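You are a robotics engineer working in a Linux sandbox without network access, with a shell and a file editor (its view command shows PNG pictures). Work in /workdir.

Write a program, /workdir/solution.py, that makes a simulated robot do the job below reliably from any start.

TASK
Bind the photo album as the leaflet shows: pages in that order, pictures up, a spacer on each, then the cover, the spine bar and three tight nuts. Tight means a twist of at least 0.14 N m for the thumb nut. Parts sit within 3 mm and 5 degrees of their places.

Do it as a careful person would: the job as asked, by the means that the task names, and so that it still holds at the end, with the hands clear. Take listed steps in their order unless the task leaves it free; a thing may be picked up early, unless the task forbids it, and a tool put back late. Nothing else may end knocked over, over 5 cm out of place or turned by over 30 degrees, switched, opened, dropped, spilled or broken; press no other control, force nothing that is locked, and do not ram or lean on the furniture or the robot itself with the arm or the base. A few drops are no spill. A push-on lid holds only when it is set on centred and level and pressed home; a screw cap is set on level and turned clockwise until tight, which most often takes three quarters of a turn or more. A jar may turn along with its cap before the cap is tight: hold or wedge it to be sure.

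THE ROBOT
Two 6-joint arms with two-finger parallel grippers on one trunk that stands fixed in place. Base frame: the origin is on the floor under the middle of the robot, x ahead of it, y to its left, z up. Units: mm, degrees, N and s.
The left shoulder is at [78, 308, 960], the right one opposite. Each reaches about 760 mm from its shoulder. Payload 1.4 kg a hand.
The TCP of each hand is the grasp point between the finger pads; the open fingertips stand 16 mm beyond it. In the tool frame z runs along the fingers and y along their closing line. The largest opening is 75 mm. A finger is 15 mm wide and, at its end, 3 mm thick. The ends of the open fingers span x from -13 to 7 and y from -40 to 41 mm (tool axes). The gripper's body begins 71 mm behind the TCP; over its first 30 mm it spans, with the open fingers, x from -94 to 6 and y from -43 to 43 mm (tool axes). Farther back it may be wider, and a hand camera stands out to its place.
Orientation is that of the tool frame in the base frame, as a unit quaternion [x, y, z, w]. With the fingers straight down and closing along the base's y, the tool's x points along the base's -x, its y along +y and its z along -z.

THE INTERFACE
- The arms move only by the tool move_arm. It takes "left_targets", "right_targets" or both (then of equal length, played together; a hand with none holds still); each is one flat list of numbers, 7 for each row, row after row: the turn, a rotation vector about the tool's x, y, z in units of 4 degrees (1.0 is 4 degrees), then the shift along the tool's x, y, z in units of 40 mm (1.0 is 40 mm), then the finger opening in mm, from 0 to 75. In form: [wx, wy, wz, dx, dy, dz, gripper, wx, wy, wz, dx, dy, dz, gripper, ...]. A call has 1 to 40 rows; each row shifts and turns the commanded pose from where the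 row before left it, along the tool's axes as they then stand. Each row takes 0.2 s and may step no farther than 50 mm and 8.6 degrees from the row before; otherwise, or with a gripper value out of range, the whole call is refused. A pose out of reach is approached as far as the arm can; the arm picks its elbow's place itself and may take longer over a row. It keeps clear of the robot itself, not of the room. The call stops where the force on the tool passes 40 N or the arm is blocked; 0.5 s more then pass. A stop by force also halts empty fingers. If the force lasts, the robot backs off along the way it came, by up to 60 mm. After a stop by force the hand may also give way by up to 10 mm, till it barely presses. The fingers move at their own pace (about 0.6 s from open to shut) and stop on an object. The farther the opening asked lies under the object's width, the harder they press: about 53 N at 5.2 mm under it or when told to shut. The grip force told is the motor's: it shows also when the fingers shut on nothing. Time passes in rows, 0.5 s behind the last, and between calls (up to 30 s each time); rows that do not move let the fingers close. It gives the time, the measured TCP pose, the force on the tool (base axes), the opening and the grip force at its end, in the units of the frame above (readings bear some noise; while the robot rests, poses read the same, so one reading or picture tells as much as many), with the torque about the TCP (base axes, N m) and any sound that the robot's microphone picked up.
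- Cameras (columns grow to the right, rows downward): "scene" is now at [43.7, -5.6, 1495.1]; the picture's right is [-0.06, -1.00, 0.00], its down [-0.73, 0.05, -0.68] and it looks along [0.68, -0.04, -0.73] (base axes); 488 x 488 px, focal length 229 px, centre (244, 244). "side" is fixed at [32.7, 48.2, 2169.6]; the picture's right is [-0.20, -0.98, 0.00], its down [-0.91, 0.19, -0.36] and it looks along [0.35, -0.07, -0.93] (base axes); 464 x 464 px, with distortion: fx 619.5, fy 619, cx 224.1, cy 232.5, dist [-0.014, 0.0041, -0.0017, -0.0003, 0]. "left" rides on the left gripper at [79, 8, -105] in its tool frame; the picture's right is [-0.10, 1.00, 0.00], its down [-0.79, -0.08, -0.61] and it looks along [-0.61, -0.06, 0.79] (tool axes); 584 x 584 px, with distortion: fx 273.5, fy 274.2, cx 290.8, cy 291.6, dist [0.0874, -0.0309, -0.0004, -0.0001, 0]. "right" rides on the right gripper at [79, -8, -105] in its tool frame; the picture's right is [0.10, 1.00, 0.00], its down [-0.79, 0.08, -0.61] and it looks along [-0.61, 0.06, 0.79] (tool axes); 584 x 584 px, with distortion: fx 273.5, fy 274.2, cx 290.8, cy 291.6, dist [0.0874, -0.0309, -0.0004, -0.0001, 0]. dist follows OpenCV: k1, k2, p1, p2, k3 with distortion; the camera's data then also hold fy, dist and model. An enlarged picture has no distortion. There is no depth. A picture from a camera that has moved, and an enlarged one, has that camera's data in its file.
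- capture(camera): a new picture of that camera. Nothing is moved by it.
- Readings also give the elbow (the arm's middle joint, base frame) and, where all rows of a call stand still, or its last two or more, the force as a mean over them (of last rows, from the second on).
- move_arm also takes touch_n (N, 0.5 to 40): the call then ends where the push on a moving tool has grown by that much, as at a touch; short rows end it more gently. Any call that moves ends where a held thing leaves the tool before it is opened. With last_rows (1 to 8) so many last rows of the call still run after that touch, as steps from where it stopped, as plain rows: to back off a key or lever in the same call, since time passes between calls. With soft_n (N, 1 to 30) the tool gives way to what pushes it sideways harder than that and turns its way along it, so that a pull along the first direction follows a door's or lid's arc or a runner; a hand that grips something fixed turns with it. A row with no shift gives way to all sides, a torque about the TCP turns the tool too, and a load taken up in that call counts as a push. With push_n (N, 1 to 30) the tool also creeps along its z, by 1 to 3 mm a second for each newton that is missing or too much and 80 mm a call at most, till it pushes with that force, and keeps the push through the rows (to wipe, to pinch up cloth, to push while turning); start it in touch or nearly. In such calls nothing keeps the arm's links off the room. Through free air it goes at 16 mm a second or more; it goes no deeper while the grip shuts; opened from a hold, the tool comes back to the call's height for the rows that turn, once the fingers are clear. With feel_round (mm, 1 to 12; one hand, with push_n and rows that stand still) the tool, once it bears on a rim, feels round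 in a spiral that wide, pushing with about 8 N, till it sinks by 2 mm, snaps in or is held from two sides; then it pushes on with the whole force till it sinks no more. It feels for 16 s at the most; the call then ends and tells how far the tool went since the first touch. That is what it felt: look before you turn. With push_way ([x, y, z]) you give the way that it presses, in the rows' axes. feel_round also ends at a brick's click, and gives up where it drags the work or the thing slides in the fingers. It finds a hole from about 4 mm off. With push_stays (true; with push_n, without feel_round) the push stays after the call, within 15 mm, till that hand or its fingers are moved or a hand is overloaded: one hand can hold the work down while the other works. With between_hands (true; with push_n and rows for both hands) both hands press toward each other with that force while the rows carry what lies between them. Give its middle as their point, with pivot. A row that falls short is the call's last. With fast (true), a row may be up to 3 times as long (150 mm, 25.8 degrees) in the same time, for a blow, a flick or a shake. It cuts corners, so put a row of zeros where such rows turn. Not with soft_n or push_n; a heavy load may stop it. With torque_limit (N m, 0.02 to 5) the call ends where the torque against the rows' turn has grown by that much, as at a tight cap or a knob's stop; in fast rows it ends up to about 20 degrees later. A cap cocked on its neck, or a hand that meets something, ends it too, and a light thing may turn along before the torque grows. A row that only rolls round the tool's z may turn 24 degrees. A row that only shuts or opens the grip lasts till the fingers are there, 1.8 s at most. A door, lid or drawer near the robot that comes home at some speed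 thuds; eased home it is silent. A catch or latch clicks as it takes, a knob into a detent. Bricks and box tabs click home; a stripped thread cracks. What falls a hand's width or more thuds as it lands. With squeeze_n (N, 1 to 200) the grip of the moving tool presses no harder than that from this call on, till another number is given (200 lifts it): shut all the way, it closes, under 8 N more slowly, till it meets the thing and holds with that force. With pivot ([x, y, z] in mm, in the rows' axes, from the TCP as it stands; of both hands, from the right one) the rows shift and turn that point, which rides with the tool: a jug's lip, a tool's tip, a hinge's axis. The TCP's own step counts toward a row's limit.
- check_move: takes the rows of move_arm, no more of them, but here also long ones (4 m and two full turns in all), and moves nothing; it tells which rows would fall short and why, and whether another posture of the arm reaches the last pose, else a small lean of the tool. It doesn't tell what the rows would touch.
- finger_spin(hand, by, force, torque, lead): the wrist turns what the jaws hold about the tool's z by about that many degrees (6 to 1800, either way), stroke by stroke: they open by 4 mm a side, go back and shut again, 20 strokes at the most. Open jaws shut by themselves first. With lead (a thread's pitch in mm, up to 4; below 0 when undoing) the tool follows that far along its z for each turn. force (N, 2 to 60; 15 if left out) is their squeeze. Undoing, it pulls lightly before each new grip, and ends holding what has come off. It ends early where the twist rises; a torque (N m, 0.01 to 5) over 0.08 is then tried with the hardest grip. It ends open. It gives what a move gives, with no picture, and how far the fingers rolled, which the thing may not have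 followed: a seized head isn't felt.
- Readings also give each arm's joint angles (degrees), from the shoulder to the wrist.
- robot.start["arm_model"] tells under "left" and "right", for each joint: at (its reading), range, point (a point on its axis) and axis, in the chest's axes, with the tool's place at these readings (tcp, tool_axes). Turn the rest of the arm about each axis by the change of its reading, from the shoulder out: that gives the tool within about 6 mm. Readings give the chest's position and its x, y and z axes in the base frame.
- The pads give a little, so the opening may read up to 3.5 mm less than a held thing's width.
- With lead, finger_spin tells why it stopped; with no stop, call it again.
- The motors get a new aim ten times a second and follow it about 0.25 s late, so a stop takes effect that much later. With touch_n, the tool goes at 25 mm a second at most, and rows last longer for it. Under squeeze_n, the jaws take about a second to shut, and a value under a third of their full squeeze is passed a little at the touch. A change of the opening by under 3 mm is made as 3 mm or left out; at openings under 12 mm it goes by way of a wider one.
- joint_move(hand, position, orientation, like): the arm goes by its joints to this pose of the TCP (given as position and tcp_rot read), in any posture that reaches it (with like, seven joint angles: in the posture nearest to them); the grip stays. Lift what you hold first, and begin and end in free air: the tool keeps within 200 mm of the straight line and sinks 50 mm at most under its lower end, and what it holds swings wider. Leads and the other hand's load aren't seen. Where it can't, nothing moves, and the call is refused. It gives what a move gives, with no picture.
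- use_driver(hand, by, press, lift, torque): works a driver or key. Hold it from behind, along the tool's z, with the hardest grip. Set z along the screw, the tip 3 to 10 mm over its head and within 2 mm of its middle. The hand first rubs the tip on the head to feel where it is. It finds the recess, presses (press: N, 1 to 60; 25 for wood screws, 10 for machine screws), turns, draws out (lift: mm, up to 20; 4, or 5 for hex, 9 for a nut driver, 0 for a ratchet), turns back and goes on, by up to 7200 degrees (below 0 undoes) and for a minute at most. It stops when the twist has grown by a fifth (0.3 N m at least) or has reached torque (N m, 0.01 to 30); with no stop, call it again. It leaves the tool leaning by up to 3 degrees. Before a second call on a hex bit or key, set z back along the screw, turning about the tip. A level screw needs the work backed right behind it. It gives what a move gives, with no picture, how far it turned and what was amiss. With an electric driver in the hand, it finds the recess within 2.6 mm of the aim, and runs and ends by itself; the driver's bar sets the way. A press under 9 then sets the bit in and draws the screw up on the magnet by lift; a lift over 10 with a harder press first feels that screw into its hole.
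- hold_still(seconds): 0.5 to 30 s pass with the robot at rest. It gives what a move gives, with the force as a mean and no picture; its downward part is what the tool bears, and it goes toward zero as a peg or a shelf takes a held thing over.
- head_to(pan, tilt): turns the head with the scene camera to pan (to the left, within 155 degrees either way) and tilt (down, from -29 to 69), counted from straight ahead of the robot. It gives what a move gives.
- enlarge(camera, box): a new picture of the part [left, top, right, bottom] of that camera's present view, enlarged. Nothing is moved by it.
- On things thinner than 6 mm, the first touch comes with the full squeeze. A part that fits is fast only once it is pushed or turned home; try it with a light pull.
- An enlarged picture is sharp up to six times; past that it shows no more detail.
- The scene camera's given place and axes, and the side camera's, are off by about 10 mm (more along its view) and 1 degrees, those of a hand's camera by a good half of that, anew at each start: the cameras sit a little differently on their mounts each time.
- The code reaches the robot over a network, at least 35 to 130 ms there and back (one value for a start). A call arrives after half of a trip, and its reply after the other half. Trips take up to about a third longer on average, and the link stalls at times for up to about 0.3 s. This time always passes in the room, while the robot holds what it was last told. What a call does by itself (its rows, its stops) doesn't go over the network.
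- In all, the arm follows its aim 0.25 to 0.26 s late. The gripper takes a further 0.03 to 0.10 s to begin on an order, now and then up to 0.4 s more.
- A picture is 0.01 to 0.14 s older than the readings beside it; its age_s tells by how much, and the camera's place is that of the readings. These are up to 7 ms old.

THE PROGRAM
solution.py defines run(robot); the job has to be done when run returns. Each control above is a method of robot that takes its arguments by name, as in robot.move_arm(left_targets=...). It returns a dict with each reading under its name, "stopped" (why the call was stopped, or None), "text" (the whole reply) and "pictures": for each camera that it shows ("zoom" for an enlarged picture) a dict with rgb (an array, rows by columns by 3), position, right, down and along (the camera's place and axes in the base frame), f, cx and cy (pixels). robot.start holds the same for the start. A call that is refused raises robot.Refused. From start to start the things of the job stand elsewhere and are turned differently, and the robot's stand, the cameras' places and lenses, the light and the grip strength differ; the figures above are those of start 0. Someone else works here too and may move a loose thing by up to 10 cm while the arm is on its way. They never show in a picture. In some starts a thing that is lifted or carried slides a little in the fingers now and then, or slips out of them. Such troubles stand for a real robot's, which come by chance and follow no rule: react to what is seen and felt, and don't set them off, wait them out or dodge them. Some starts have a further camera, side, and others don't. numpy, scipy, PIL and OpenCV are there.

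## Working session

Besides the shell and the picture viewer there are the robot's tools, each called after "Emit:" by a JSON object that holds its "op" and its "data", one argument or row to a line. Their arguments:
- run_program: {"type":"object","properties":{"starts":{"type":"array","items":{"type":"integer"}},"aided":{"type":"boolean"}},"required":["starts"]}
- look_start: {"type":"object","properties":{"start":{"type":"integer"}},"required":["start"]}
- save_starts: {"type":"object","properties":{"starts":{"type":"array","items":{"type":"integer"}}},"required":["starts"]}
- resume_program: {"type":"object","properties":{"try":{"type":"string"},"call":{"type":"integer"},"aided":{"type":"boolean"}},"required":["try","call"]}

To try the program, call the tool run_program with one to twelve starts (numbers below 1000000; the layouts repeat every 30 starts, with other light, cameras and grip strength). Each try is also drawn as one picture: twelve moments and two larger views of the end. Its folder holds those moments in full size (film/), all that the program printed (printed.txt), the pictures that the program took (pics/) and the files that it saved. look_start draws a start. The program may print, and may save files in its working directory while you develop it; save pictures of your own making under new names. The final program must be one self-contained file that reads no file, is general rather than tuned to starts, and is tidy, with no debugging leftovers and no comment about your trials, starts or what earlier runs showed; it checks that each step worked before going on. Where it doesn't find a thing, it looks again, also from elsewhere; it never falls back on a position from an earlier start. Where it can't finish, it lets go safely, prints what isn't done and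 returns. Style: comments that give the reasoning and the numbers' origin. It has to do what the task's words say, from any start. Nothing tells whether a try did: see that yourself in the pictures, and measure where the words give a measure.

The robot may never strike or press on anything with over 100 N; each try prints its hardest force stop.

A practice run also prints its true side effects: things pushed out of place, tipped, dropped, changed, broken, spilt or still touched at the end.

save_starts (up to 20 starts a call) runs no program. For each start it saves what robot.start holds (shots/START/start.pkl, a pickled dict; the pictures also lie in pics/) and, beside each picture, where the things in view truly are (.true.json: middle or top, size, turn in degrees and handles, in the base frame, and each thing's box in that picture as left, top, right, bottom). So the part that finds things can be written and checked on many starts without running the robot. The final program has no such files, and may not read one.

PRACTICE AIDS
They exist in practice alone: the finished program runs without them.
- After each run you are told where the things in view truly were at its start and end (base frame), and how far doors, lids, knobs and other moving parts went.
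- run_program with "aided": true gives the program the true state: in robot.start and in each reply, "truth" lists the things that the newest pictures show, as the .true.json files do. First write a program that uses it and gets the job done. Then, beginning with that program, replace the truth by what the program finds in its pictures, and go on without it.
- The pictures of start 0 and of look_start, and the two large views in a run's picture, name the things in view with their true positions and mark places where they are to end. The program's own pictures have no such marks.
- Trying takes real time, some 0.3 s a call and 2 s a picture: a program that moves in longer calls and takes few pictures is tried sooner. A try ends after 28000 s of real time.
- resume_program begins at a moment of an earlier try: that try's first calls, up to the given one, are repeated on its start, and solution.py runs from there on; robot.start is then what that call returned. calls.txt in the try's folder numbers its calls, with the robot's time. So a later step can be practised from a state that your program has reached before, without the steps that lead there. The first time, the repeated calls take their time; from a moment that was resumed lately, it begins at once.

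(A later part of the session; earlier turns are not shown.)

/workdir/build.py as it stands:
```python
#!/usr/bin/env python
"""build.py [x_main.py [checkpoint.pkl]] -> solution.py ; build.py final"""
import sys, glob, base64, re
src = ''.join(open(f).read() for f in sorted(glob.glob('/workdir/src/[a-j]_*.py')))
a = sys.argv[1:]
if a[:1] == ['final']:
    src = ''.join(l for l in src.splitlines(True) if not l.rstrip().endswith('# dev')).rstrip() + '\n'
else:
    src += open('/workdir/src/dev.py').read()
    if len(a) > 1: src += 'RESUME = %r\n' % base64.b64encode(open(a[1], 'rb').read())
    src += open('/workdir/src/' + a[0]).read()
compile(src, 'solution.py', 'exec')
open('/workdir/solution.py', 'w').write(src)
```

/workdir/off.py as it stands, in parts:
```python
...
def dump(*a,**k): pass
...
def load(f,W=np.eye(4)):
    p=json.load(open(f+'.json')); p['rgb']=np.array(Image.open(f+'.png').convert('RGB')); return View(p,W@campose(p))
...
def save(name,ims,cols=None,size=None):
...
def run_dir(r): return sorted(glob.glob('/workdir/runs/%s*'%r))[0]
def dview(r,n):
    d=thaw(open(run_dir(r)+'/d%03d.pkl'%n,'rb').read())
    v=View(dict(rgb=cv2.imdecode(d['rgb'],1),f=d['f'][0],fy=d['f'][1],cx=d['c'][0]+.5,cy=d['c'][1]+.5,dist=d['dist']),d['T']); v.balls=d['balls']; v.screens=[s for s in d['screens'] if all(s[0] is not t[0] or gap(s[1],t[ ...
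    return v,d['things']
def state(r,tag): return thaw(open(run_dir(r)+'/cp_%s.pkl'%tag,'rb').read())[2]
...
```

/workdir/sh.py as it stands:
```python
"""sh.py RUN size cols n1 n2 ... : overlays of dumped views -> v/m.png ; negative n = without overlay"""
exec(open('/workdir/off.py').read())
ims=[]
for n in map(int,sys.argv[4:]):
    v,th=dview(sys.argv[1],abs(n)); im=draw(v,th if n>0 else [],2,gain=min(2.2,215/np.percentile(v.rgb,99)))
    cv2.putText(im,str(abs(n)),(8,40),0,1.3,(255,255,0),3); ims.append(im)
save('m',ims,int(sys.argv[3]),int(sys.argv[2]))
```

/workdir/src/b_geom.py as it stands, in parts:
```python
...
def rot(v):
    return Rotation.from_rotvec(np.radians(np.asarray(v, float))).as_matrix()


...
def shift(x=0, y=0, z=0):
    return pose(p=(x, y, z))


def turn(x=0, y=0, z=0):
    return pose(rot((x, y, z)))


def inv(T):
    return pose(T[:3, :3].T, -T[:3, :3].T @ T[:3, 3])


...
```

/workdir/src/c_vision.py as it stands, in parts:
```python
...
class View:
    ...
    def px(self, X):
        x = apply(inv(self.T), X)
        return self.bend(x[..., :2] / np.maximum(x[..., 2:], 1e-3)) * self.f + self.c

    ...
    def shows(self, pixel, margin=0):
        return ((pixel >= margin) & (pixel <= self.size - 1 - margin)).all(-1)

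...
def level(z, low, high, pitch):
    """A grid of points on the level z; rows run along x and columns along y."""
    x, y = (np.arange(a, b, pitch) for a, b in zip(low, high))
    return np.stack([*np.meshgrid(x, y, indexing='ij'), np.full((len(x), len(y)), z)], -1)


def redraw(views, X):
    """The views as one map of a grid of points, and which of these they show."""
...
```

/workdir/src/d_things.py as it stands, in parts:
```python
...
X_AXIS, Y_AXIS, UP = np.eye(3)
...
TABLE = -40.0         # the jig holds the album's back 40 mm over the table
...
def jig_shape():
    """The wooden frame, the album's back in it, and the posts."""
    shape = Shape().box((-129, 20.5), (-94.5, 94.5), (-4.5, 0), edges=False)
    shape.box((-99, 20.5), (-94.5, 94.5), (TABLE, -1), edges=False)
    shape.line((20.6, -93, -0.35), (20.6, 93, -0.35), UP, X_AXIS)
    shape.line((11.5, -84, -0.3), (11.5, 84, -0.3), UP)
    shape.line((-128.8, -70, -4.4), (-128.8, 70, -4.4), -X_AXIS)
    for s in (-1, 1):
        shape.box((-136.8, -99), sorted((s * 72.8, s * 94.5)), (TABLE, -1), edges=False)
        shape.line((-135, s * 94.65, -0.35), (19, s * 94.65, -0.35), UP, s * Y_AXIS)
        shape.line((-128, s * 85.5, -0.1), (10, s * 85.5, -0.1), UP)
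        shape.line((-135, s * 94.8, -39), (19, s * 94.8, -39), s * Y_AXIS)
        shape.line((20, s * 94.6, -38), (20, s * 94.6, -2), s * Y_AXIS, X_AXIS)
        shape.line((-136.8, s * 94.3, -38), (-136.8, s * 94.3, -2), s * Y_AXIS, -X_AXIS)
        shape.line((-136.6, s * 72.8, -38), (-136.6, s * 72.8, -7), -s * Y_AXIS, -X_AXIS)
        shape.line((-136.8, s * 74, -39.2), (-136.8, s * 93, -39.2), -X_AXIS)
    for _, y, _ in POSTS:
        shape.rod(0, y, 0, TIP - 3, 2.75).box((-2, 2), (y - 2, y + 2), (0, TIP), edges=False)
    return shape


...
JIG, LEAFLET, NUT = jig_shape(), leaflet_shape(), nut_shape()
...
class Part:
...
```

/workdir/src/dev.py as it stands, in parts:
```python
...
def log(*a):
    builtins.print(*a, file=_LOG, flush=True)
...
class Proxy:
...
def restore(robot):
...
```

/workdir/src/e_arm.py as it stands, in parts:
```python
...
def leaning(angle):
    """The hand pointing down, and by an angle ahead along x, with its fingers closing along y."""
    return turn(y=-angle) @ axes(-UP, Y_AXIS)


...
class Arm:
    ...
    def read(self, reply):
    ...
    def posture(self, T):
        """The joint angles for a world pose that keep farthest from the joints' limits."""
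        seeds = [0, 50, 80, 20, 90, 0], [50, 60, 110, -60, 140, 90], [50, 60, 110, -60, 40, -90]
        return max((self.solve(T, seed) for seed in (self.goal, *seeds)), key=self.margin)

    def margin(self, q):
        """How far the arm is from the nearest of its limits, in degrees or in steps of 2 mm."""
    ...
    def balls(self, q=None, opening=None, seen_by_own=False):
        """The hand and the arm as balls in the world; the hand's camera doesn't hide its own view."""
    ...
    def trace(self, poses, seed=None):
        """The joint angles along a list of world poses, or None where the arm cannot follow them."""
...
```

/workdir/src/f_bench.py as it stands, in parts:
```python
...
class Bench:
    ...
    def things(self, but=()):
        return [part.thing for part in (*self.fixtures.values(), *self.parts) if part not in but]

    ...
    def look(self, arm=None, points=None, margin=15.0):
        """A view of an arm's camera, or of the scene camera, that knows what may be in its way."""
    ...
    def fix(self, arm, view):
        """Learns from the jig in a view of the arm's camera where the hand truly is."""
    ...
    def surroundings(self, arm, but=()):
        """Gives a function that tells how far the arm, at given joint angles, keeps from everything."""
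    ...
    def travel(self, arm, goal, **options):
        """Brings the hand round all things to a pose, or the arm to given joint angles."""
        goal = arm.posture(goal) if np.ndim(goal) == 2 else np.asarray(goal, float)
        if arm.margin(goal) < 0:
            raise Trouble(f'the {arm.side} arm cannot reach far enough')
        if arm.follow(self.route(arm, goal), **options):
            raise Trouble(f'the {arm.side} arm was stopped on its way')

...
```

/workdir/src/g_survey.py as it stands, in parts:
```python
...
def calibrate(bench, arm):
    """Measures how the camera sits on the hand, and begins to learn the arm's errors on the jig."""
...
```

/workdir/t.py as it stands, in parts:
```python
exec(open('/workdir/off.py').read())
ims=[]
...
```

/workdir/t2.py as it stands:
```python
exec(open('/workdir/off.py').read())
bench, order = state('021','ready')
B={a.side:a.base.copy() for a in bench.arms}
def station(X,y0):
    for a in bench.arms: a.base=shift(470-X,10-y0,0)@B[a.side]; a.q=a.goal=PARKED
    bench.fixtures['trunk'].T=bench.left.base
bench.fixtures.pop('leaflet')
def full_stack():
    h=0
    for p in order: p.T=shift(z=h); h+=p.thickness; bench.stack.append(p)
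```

```bash
cd /workdir; cat > src/i_nuts.py <<'E'
# ---------------------------------------------------------------- the nuts
# No hand can stand upright over the posts, so it leans and goes round the nut, stroke by stroke.

def nut_grip(lean, roll=0, pad=(-1, 0, 12)):
    """The hand's pose on a nut, with the point `pad` between the fingers in the middle of its head."""
    return shift(z=10) @ leaning(lean) @ turn(z=roll) @ inv(shift(*pad))


SCREWING = nut_grip(40)      # at this lean the fingers' far edge is upright and clears the other nuts
# With the camera on top, the fingertips reach under the album's fore-edge; a roll spares the wrist.
CARRYING = [SCREWING, nut_grip(20), nut_grip(0), nut_grip(0, 180), nut_grip(20, 180),
            *(nut_grip(lean, roll, pad) for pad in ((-1, 0, 12), (3, 0, 14))
              for lean, roll in ((30, 180), (42, 180), (42, 165), (42, 195), (40, 15), (40, -15)))]
ASTRIDE = 30.0               # the opening that leaves 5 mm on either side of a nut
AMPLE = 8.0                  # the merit of a reach that leaves nothing to be wished for


class Reach(NamedTuple):
    """A way for a hand to a nut that stands on a level face."""
    merit: float
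    arm: Arm = None
    grip: np.ndarray = None
    angle: float = 0.0               # the hand's heading
    approach: np.ndarray = None      # from the nut to where the hand begins its straight way
    posture: np.ndarray = None       # the joint angles there


def ease(arm, q):
    """The arm's margin, in which a stretched elbow counts too: it makes the hand's height unsteady."""
    return -99.0 if q is None else min(arm.margin(q), (q[2] - 20) / 3)


def best_reach(bench, arms, nut, place, grips):
    """The plainest way to a nut at a place that keeps within the arm's limits and off other things."""
    best = Reach(-99.0)
    rooms = {arm: bench.surroundings(arm, but=[nut]) for arm in arms}
    for grip, arm in itertools.product(grips, arms):
        hands = {angle: shift(*place) @ turn(z=angle) @ grip for angle in range(-165, 181, 15)}
        postures = {angle: arm.posture(hand) for angle, hand in hands.items()}
        for angle, q in sorted(postures.items(), key=lambda item: -ease(arm, item[1])):
            for approach in (45 * UP, rot((0, 0, angle)) @ (-45, 0, 10)):
                if min(ease(arm, q), AMPLE) <= best.merit:
                    break
                path = arm.trace([shift(*approach * s) @ hands[angle] for s in (0, 0.2, 0.45, 0.7, 1)], q)
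                merit = path and min(AMPLE, *(min(ease(arm, q), 2 * rooms[arm](q, ASTRIDE) + 5) for q in path))
                if path and merit > best.merit:
                    best = Reach(merit, arm, grip, angle, approach, path[-1])
        if best.merit >= AMPLE:
            break
    return best

E
cat > /tmp/a.py <<'E'
exec(open('/workdir/t2.py').read())
NT=pickle.load(open('nuts_true.pkl','rb'))
third={0:(-136,52),1:(-290,285),2:(-232,300),3:(-122,482),4:(-246,392),5:(-200,-10),6:(-52,500),7:(-138,-28),8:(-99,8),9:(-190,-70),10:(-182,43),11:(-117,-135),12:(-257,247),13:(-289,81),14:(-194,374),15:(-225,129),16:(-148,501),17:(-292,237),18:(-281,213),19:(-254,262),20:(61,418),21:(-137,103),22:(-225,251),24:(-242,131),25:(-234,286),26:(-225,64),27:(-205,34),29:(-158,9)}
ALL={n:(NT[n][0],NT[n][1]+([third[n]] if n in third else [])) for n in range(30)}
pickle.dump(ALL,open('nuts_all.pkl','wb'))
base=list(bench.parts)
for n in range(int(sys.argv[1]),30,2):
    st,ps=ALL[n]; station(*st)
    nuts=[Part('nut',NUT,shift(*p,TABLE)) for p in ps]; bench.parts=base+nuts
    out=[]
    for nut,p in zip(nuts,ps):
        t=time.time(); r=best_reach(bench,bench.arms,nut,nut.T[:3,3],CARRYING)
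        g=[k for k,G in enumerate(CARRYING) if G is r.grip]
        if g!=[0] or r.merit<8: out.append('%s %.1f %s g%s h%d %s %.0fs'%(p,r.merit,r.arm and r.arm.side[0],g,r.angle,r.arm and ('up' if r.approach[2]>20 else 'back'),time.time()-t))
    print(n,st,out,flush=True)
E
(python /tmp/a.py 0 > /tmp/o0 2>&1 & python /tmp/a.py 1 > /tmp/o1 2>&1; wait); sort -n /tmp/o0 /tmp/o1
```

```text
0 (520, -40) ['(-125, -48) -1.9 r g[11] h-30 back 24s', '(-136, 52) 4.5 l g[11] h45 back 33s']
1 (420, -40) ['(-139, 50) 8.0 l g[11] h45 back 14s']
2 (420, 10) []
3 (420, -90) []
4 (420, -40) ['(-125, 14) 0.5 l g[5] h15 back 24s']
5 (520, 60) []
6 (470, 10) []
7 (470, -40) ['(-138, -28) 8.0 l g[4] h15 back 7s']
8 (420, 10) ['(-99, 8) -10.2 r g[0] h0 up 25s']
9 (470, 60) []
10 (420, -40) []
11 (520, 60) ['(-114, -3) -5.0 l g[3] h30 up 27s', '(-117, -135) 8.0 l g[15] h-60 up 23s']
12 (470, 60) []
13 (520, 110) ['(-134, -29) 8.0 r g[5] h-15 back 9s']
14 (470, -40) []
15 (470, -40) ['(39, 40) -11.4 l g[15] h-90 up 28s']
16 (470, 110) ['(-128, 3) 8.0 r g[11] h-15 back 19s']
17 (520, 10) []
18 (470, 60) []
19 (470, 110) []
20 (520, -40) []
21 (470, 60) []
22 (520, -40) ['(-123, -49) -4.2 l g[5] h15 back 28s']
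23 (420, 60) []
24 (470, 60) ['(-124, 55) -3.9 l g[11] h30 back 26s']
25 (470, 60) []
26 (520, -40) []
27 (470, 10) []
28 (520, 110) []
29 (470, -40) []
```

```bash
cd /workdir; cat > src/x6.py <<'E'
def run(robot):
    robot = Proxy(robot)
    try:
        bench, order = restore(robot)
        arm = bench.left
        calibrate(bench, arm)
        room = bench.surroundings(arm)
        done = 0
        for h in (-75, -45, -15, 15):
            best = None
            for lean in (20, 30, 40, 50):
                for x in (-150, -170):
                    for y in (-40, 0, 40):
                        for z in (-15, 0, 15, 30, 50):
                            T = shift(x, y, z) @ turn(z=h) @ leaning(lean)
                            eye = (T @ arm.mount)[:3, 3]
                            depth = -129 + 35.5 * (-129 - eye[0]) / max(eye[2] + 4.5, 1)
                            if best and depth < best[0]: continue
                            q = arm.posture(T)
                            if arm.margin(q) > 4 and room(q, 75) > 8: best = depth, q, eye, lean
            log(h, best)
            if best:
                bench.travel(arm, best[1])
                view = bench.look(arm, [(-137, -95, -40), (-137, 95, -40), (-60, 0, 0)], margin=15)
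                bench.fix(arm, view)
                dump('low', view, [(JIG, np.eye(4)), (NUT, shift(-99, 8, TABLE))])
    except Exception:
        log(traceback.format_exc())
E
python build.py x6.py runs/030_start38/cp_seen.pkl
```

```text
(no output)
```

Emit:
{"op": "resume_program", "data": {
  "try": "030_start38",
  "call": 17,
  "aided": true
}}

```text
start 38: the program ran to its end; ended at 51 s after 27 calls; force stops 0; side effects: none; picture: runs/031_start38/film.png
truly, at the start (base frame, mm): purple album page middle [420.0, -245.0, 824.0], turned 90.0 degrees; spacer strip middle [430.0, 173.0, 756.0], turned -90.0 degrees; blue album page middle [420.0, -347.0, 824.0], turned 90.0 degrees; spacer strip middle [430.0, 217.0, 756.0], turned -90.0 degrees; green album page middle [420.0, -177.0, 824.0], turned 90.0 degrees; spacer strip middle [430.0, 261.0, 756.0], turned -90.0 degrees; yellow album page middle [420.0, -313.0, 824.0], turned 90.0 degrees; spacer strip middle [430.0, 305.0, 756.0], turned -90.0 degrees; orange album page middle [420.0, -381.0, 824.0], turned 90.0 degrees; spacer strip middle [430.0, 349.0, 756.0], turned -90.0 degrees; red album page middle [420.0, -211.0, 824.0], turned 90.0 degrees; spacer strip middle [430.0, 393.0, 756.0], turned -90.0 degrees; album front cover middle [420.0, -280.0, 818.0], turned 90.0 degrees; spine bar middle [430.0, 437.0, 758.0], turned -90.0 degrees; thumb nut middle [296.0, 311.0, 747.0], turned 70.0 degrees; thumb nut middle [248.0, 252.0, 747.0], turned 44.0 degrees
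truly, at the end (base frame, mm): purple album page middle [420.0, -245.0, 824.0], turned 90.0 degrees; spacer strip middle [430.0, 173.0, 756.0], turned -90.0 degrees; blue album page middle [420.0, -347.0, 824.0], turned 90.0 degrees; spacer strip middle [430.0, 217.0, 756.0], turned -90.0 degrees; green album page middle [420.0, -177.0, 824.0], turned 90.0 degrees; spacer strip middle [430.0, 261.0, 756.0], turned -90.0 degrees; yellow album page middle [420.0, -313.0, 824.0], turned 90.0 degrees; spacer strip middle [430.0, 305.0, 756.0], turned -90.0 degrees; orange album page middle [420.0, -381.0, 824.0], turned 90.0 degrees; spacer strip middle [430.0, 349.0, 756.0], turned -90.0 degrees; red album page middle [420.0, -211.0, 824.0], turned 90.0 degrees; spacer strip middle [430.0, 393.0, 756.0], turned -90.0 degrees; album front cover middle [420.0, -280.0, 818.0], turned 90.0 degrees; spine bar middle [430.0, 437.0, 758.0], turned -90.0 degrees; thumb nut middle [296.0, 311.0, 747.0], turned 70.0 degrees; thumb nut middle [395.0, 18.0, 747.0], turned 58.0 degrees
```

```bash
cd /workdir; ./lg | cut -c1-200
```

```text
/workdir/runs/031_start38

mount left 0.81 [ 0.26 -0.42  0.1   0.12  7.94  1.  ] #1
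  fix left 0.27 [-0.07 -0.93 -0.02  7.08 10.28 11.71] [0.95 0.79 0.42 2.8  3.09 1.99] #2
  fix left 0.3 [-0.89 -4.2   0.64 20.97  4.71 20.18] [1.22 1.2  0.84 4.6  6.62 5.97] #3
  fix left 0.31 [ 0.47 -0.85  0.41  7.35 13.13 11.33] [0.92 1.41 0.74 3.13 2.96 1.96] #4
-75 (np.float64(-75.97111877531381), array([ 35.05,  17.88, 140.55, -23.35,  59.68, -29.23]), array([-189.23,  170.06,   35.82]), 50)
  fix left 0.68 [ -2.92  -4.93  -2.68   6.24 -25.82  14.59] [0.16 0.47 0.08 0.62 0.51 0.4 ] #5 #6
-45 (np.float64(-20.990466807852457), array([ 41.74,  15.18, 148.54, -31.52,  88.29,  -0.49]), array([-251.68,  143.01,   35.82]), 50)
  fix left 0.62 [-0.17 -0.1  -0.01 -0.94  0.82  0.96] [0.14 0.42 0.09 0.67 0.25 0.37] #7 #8
-15 (np.float64(8.66008303467575), array([ 50.33,  32.97, 118.47,   6.19, 107.32,  33.34]), array([-282.72,   45.82,   35.14]), 30)
  fix left 0.65 [-0.25  0.36  0.17  0.86  0.12 -3.21] [0.08 0.13 0.13 0.33 0.28 0.2 ] #9 #10
15 (np.float64(15.651768753635395), array([ 48.94,  31.74, 118.16,  18.84, 117.47,  61.95]), array([-290.52,   23.32,   35.14]), 30)
  fix left 0.69 [-0.03 -0.05 -0.   -0.14 -0.08 -0.56] [0.08 0.13 0.15 0.49 0.4  0.25] #11 #12
```

```bash
cd /workdir; rm -f v/m.png; python sh.py 031 560 3 2 3 4 8 10 12
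```

```text
(no output)
```

View /workdir/v/m.png

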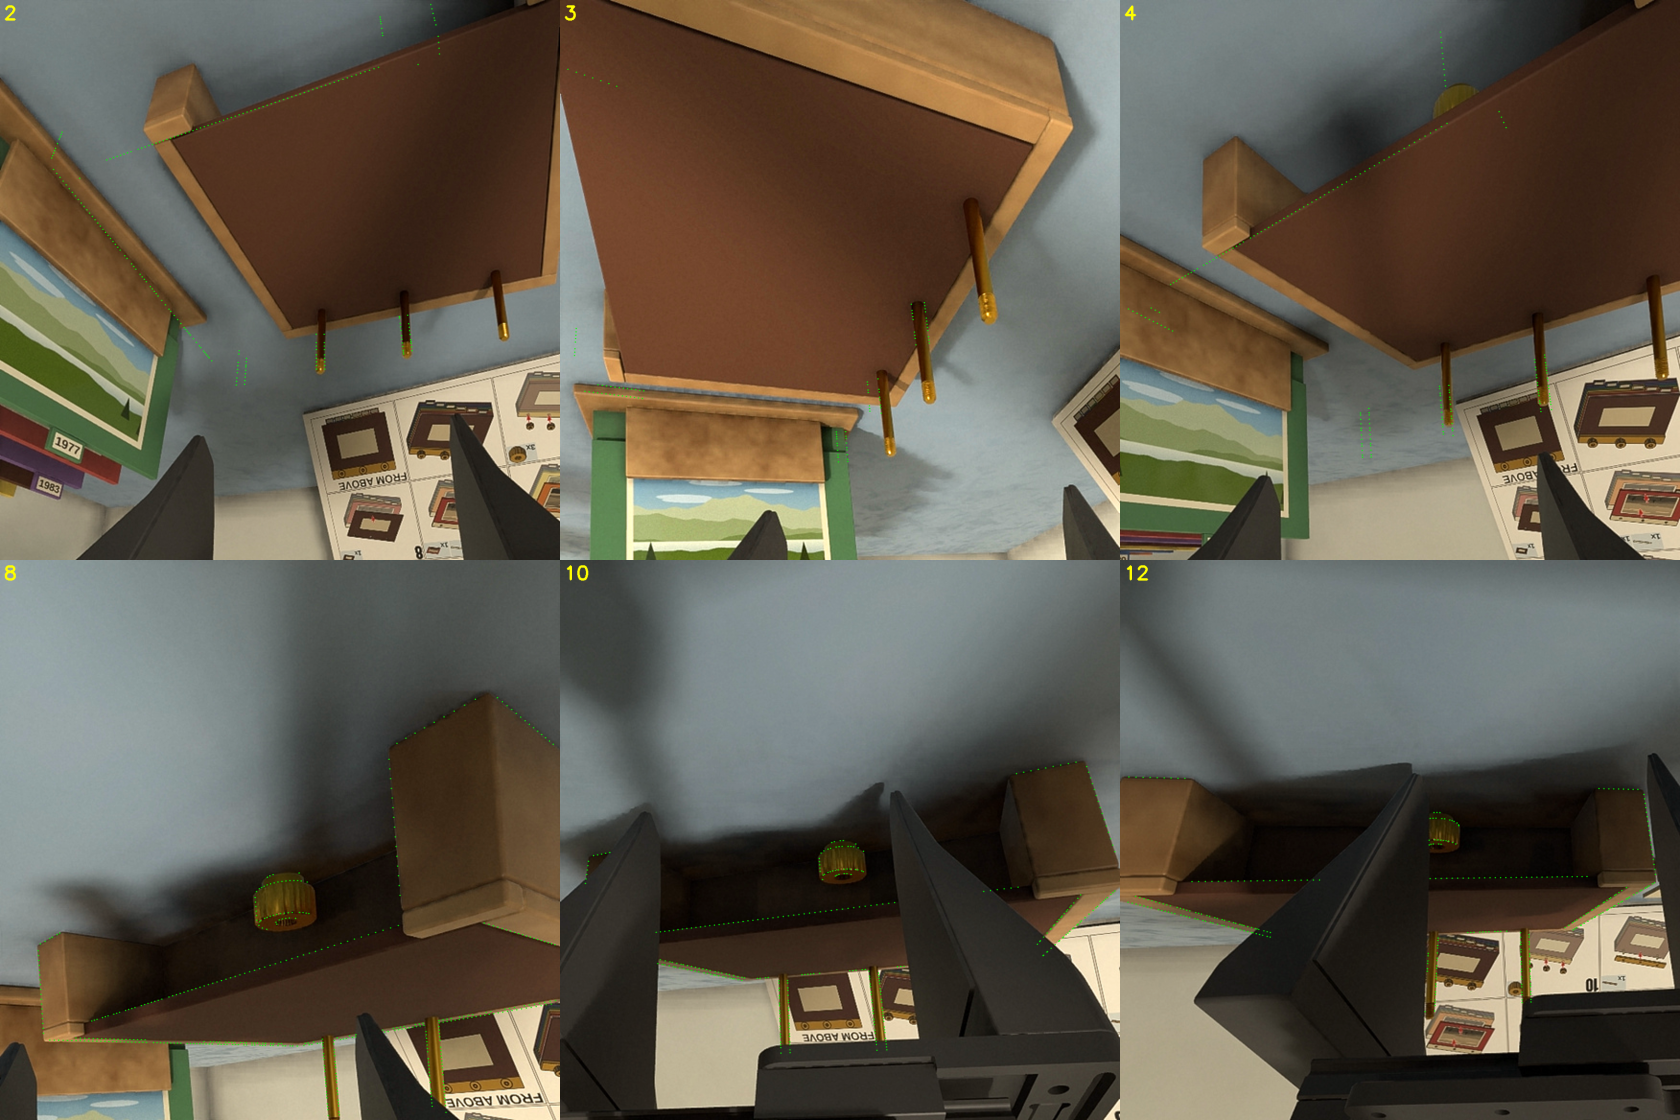

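```bash
cd /workdir; cat > /tmp/a.py <<'E'
exec(open('/workdir/off.py').read())
ims=[]
for n in (8,10,12):
    v,_=dview('031',n)
    G=level(TABLE,(-150,-100),(20,100),.4); im,sh=redraw([v],G)
    im=np.clip((im-np.log(16))*170,0,255).astype(np.uint8)
    for x in range(-140,20,20): im[int((x+150)/.4),:20]=(255,0,0); 
    im=np.ascontiguousarray(im[::-1,::-1])
    for x in range(-140,20,20): cv2.putText(im,str(x),(440,int((20-x)/.4)),0,.45,(0,255,0))
    ims.append(im)
save('m',ims,3)
E
rm -f v/m.png; python /tmp/a.py
```

```text
(no output)
```

View /workdir/v/m.png

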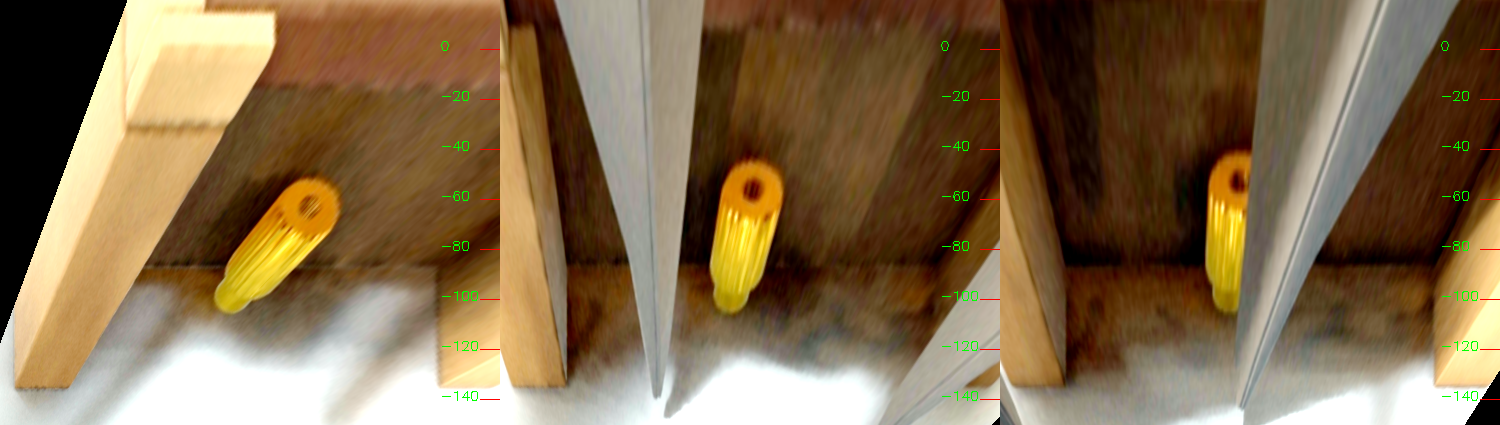

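```bash
cd /workdir; sed -i 's/shape.box((-99, 20.5), (-94.5, 94.5)/shape.box((-87, 20.5), (-94.5, 94.5)/; s/shape.box((-136.8, -99), sorted/shape.box((-136.8, -87), sorted/' src/d_things.py; cat > /tmp/a.py <<'E'
exec(open('/workdir/t2.py').read())
cases=[((520,-40),(-125,-48)),((420,-40),(-125,14)),((520,60),(-114,-3)),((470,60),(-124,55)),((520,-40),(-136,52)),((420,-40),(-139,50))]
for st,p in cases[int(sys.argv[1])::2]:
    station(*st); res=[]
    for arm in bench.arms:
        room=bench.surroundings(arm)
        for lean in (20,30,37,44):
          for roll in (150,165,180,195,210):
            for h in range(-45,46,15):
                T=shift(*p,TABLE-1)@turn(z=h)@nut_grip(lean,roll,(3,0,14)); q=arm.posture(T); m=arm.margin(q)
                if m<1: continue
                c=room(q,28); res.append((min(m,2*c+5),arm.side[0],lean,roll,h,round(m,1),round(c,1),q.round()))
    print(st,p)
    for r in sorted(res,key=lambda r:-r[0])[:4]: print('   ',*r[1:])
E
(python /tmp/a.py 0 > /tmp/o0 2>&1 & python /tmp/a.py 1 > /tmp/o1 2>&1; wait); cat /tmp/o0 /tmp/o1
```

```text
(520, -40) (-125, -48)
    l 30 165 0 5.9 1.0 [  57.   60.   76.   23.  116. -112.]
    r 37 180 -30 12.2 0.0 [  47.   47.  107.   11.  125. -106.]
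    l 30 150 -15 4.1 -0.5 [  55.   55.   86.   11.  110. -114.]
    l 37 180 15 8.7 -0.8 [  59.   67.   65.   33.  127. -109.]
(520, 60) (-114, -3)
    r 37 195 0 2.4 -2.3 [  55.   55.   92.    4.  118. -116.]
    r 37 165 -30 9.6 -3.0 [  57.   69.   60.   43.  126. -108.]
    r 37 180 -15 5.6 -4.0 [  56.   60.   79.   22.  123. -112.]
    r 30 195 0 3.0 -4.4 [  53.   54.   87.   14.  112. -115.]
(520, -40) (-136, 52)
    l 30 180 30 19.7 3.0 [ 53.  56.  83.  33. 121. -98.]
    l 20 165 15 15.6 2.9 [  49.   50.   90.   27.  109. -102.]
    l 20 180 30 17.0 2.1 [  50.   54.   82.   37.  111. -101.]
    l 20 150 0 14.2 1.9 [  48.   47.   96.   20.  106. -104.]
(420, -40) (-125, 14)
    l 30 180 15 16.5 1.4 [  65.   48.  101.   22.  121. -102.]
    r 30 180 -15 13.0 1.4 [  61.   39.  118.   10.  118. -105.]
    l 30 165 0 13.7 1.1 [  64.   43.  111.    8.  118. -104.]
    r 30 195 0 10.1 1.1 [  60.   36.  126.   -4.  114. -108.]
(470, 60) (-124, 55)
    l 37 180 30 15.5 -1.0 [  50.   42.  119.    7.  127. -102.]
    l 37 165 15 11.3 -1.4 [  49.   39.  129.  -10.  124. -107.]
    l 37 210 45 3.8 -2.0 [  50.   45.  111.   24.  128. -114.]
    l 37 150 0 7.8 -2.0 [  46.   36.  138.  -25.  117. -110.]
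(420, -40) (-139, 50)
    l 20 180 30 23.1 4.3 [ 61.  45. 100.  32. 111. -89.]
    l 20 180 15 12.9 4.3 [  61.   39.  111.   21.  110. -105.]
    l 30 180 45 27.3 3.0 [ 64.  56.  83.  48. 119. -69.]
    r 30 180 -15 11.5 3.0 [  66.   43.  110.   17.  118. -100.]
```

```bash
cd /workdir; cat > /tmp/a.py <<'E'
exec(open('/workdir/off.py').read())
ims=[]
for f in sorted(glob.glob(run_dir('021')+'/d*.pkl'))[30:75]:
    n=int(f[-7:-4]); v,th=dview('021',n)
    if v.size==488 and v.shows(v.px(v.balls[:120,:3])).mean()>.9: print(n,v.f[0].round(),end='; ')
b=state('021','ready')[0]
v=load('runs/031_start38/pics/'+sorted(f for f in os.listdir('runs/031_start38/pics') if f.endswith('.png'))[-1][:-4])
E
python /tmp/a.py; ls runs/021_start6/film runs/021_start6/pics | head -30
```

```text
runs/021_start6/film:
00_0s.png
01_35s.png
02_70s.png
03_113s.png
04_160s.png
05_226s.png
06_317s.png
07_441s.png
08_608s.png
09_712s.png
10_835s.png
11_929s.png

runs/021_start6/pics:
000_left.json
000_left.png
000_right.json
000_right.png
000_scene.json
000_scene.png
000_side.json
000_side.png
004_scene.json
004_scene.png
005_zoom.json
005_zoom.png
006_zoom.json
006_zoom.png
007_zoom.json
```

```bash
cd /workdir; ls; wc -l src/*.py; cat build.py; cat src/a_head.py src/b_geom.py
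```

```text
am.py
am2.py
ba.py
build.py
ed.py
fake.py
fb.py
kin.py
lg
mont.py
nuts_all.pkl
nuts_true.pkl
off.py
pics
poses9.pkl
poses9b.pkl
probe.npy
probe.pkl
runs
sh.py
shots
solution.py
src
start0
t.py
t2.py
v
   13 src/a_head.py
   71 src/b_geom.py
  292 src/c_vision.py
  104 src/d_things.py
   48 src/dev.py
  310 src/e_arm.py
  149 src/f_bench.py
  168 src/g_survey.py
  196 src/h_stack.py
   51 src/i_nuts.py
   16 src/x1.py
   15 src/x2.py
   10 src/x3.py
   62 src/x4.py
   34 src/x5.py
   28 src/x6.py
  110 src/x_base.py
 1677 total
#!/usr/bin/env python
"""build.py [x_main.py [checkpoint.pkl]] -> solution.py ; build.py final"""
import sys, glob, base64, re
src = ''.join(open(f).read() for f in sorted(glob.glob('/workdir/src/[a-j]_*.py')))
a = sys.argv[1:]
if a[:1] == ['final']:
    src = ''.join(l for l in src.splitlines(True) if not l.rstrip().endswith('# dev')).rstrip() + '\n'
else:
    src += open('/workdir/src/dev.py').read()
    if len(a) > 1: src += 'RESUME = %r\n' % base64.b64encode(open(a[1], 'rb').read())
    src += open('/workdir/src/' + a[0]).read()
compile(src, 'solution.py', 'exec')
open('/workdir/solution.py', 'w').write(src)
"""Binds the photo album."""
import functools
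import itertools
from typing import NamedTuple

import cv2
import numpy as np
from scipy import ndimage
from scipy.optimize import linear_sum_assignment
from scipy.spatial.distance import cdist
from scipy.spatial.transform import Rotation


# ---------------------------------------------------------------- geometry
# Poses are 4 x 4 matrices; lengths are in mm and angles in degrees throughout.

def unit(v):
    v = np.asarray(v, float)
    return v / np.linalg.norm(v, axis=-1, keepdims=True)


def rot(v):
    return Rotation.from_rotvec(np.radians(np.asarray(v, float))).as_matrix()


def rotvec(R):
    return np.degrees(Rotation.from_matrix(R).as_rotvec())


def pose(R=None, p=(0, 0, 0)):
    T = np.eye(4)
    if R is not None:
        T[:3, :3] = R
    T[:3, 3] = p
    return T


def shift(x=0, y=0, z=0):
    return pose(p=(x, y, z))


def turn(x=0, y=0, z=0):
    return pose(rot((x, y, z)))


def inv(T):
    return pose(T[:3, :3].T, -T[:3, :3].T @ T[:3, 3])


def apply(T, X):
    return np.asarray(X, float) @ T[:3, :3].T + T[:3, 3]


def axes(z, y):
    """The pose at the origin whose z axis is z and whose y axis is nearest to y."""
    z = unit(z)
    y = unit(y - z * (z @ np.asarray(y, float)))
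    return pose(np.c_[np.cross(y, z), y, z])


def motion(x, centre):
    """The rigid motion that turns by x[:3] about a centre and then shifts by x[3:]."""
    R = rot(x[:3])
    return pose(R, centre - R @ centre + x[3:])


def offset(A, B):
    """Turn and shift, in the outer frame's axes, that lead from pose A to pose B."""
    return np.r_[rotvec(B[:3, :3] @ A[:3, :3].T), B[:3, 3] - A[:3, 3]]


def gap(A, B):
    x = offset(A, B)
    return np.linalg.norm(x[3:]), np.linalg.norm(x[:3])


def blend(A, B, s):
    return motion(s * offset(A, B), A[:3, 3]) @ A


def heading(T):
    return np.degrees(np.arctan2(T[1, 0], T[0, 0]))
```

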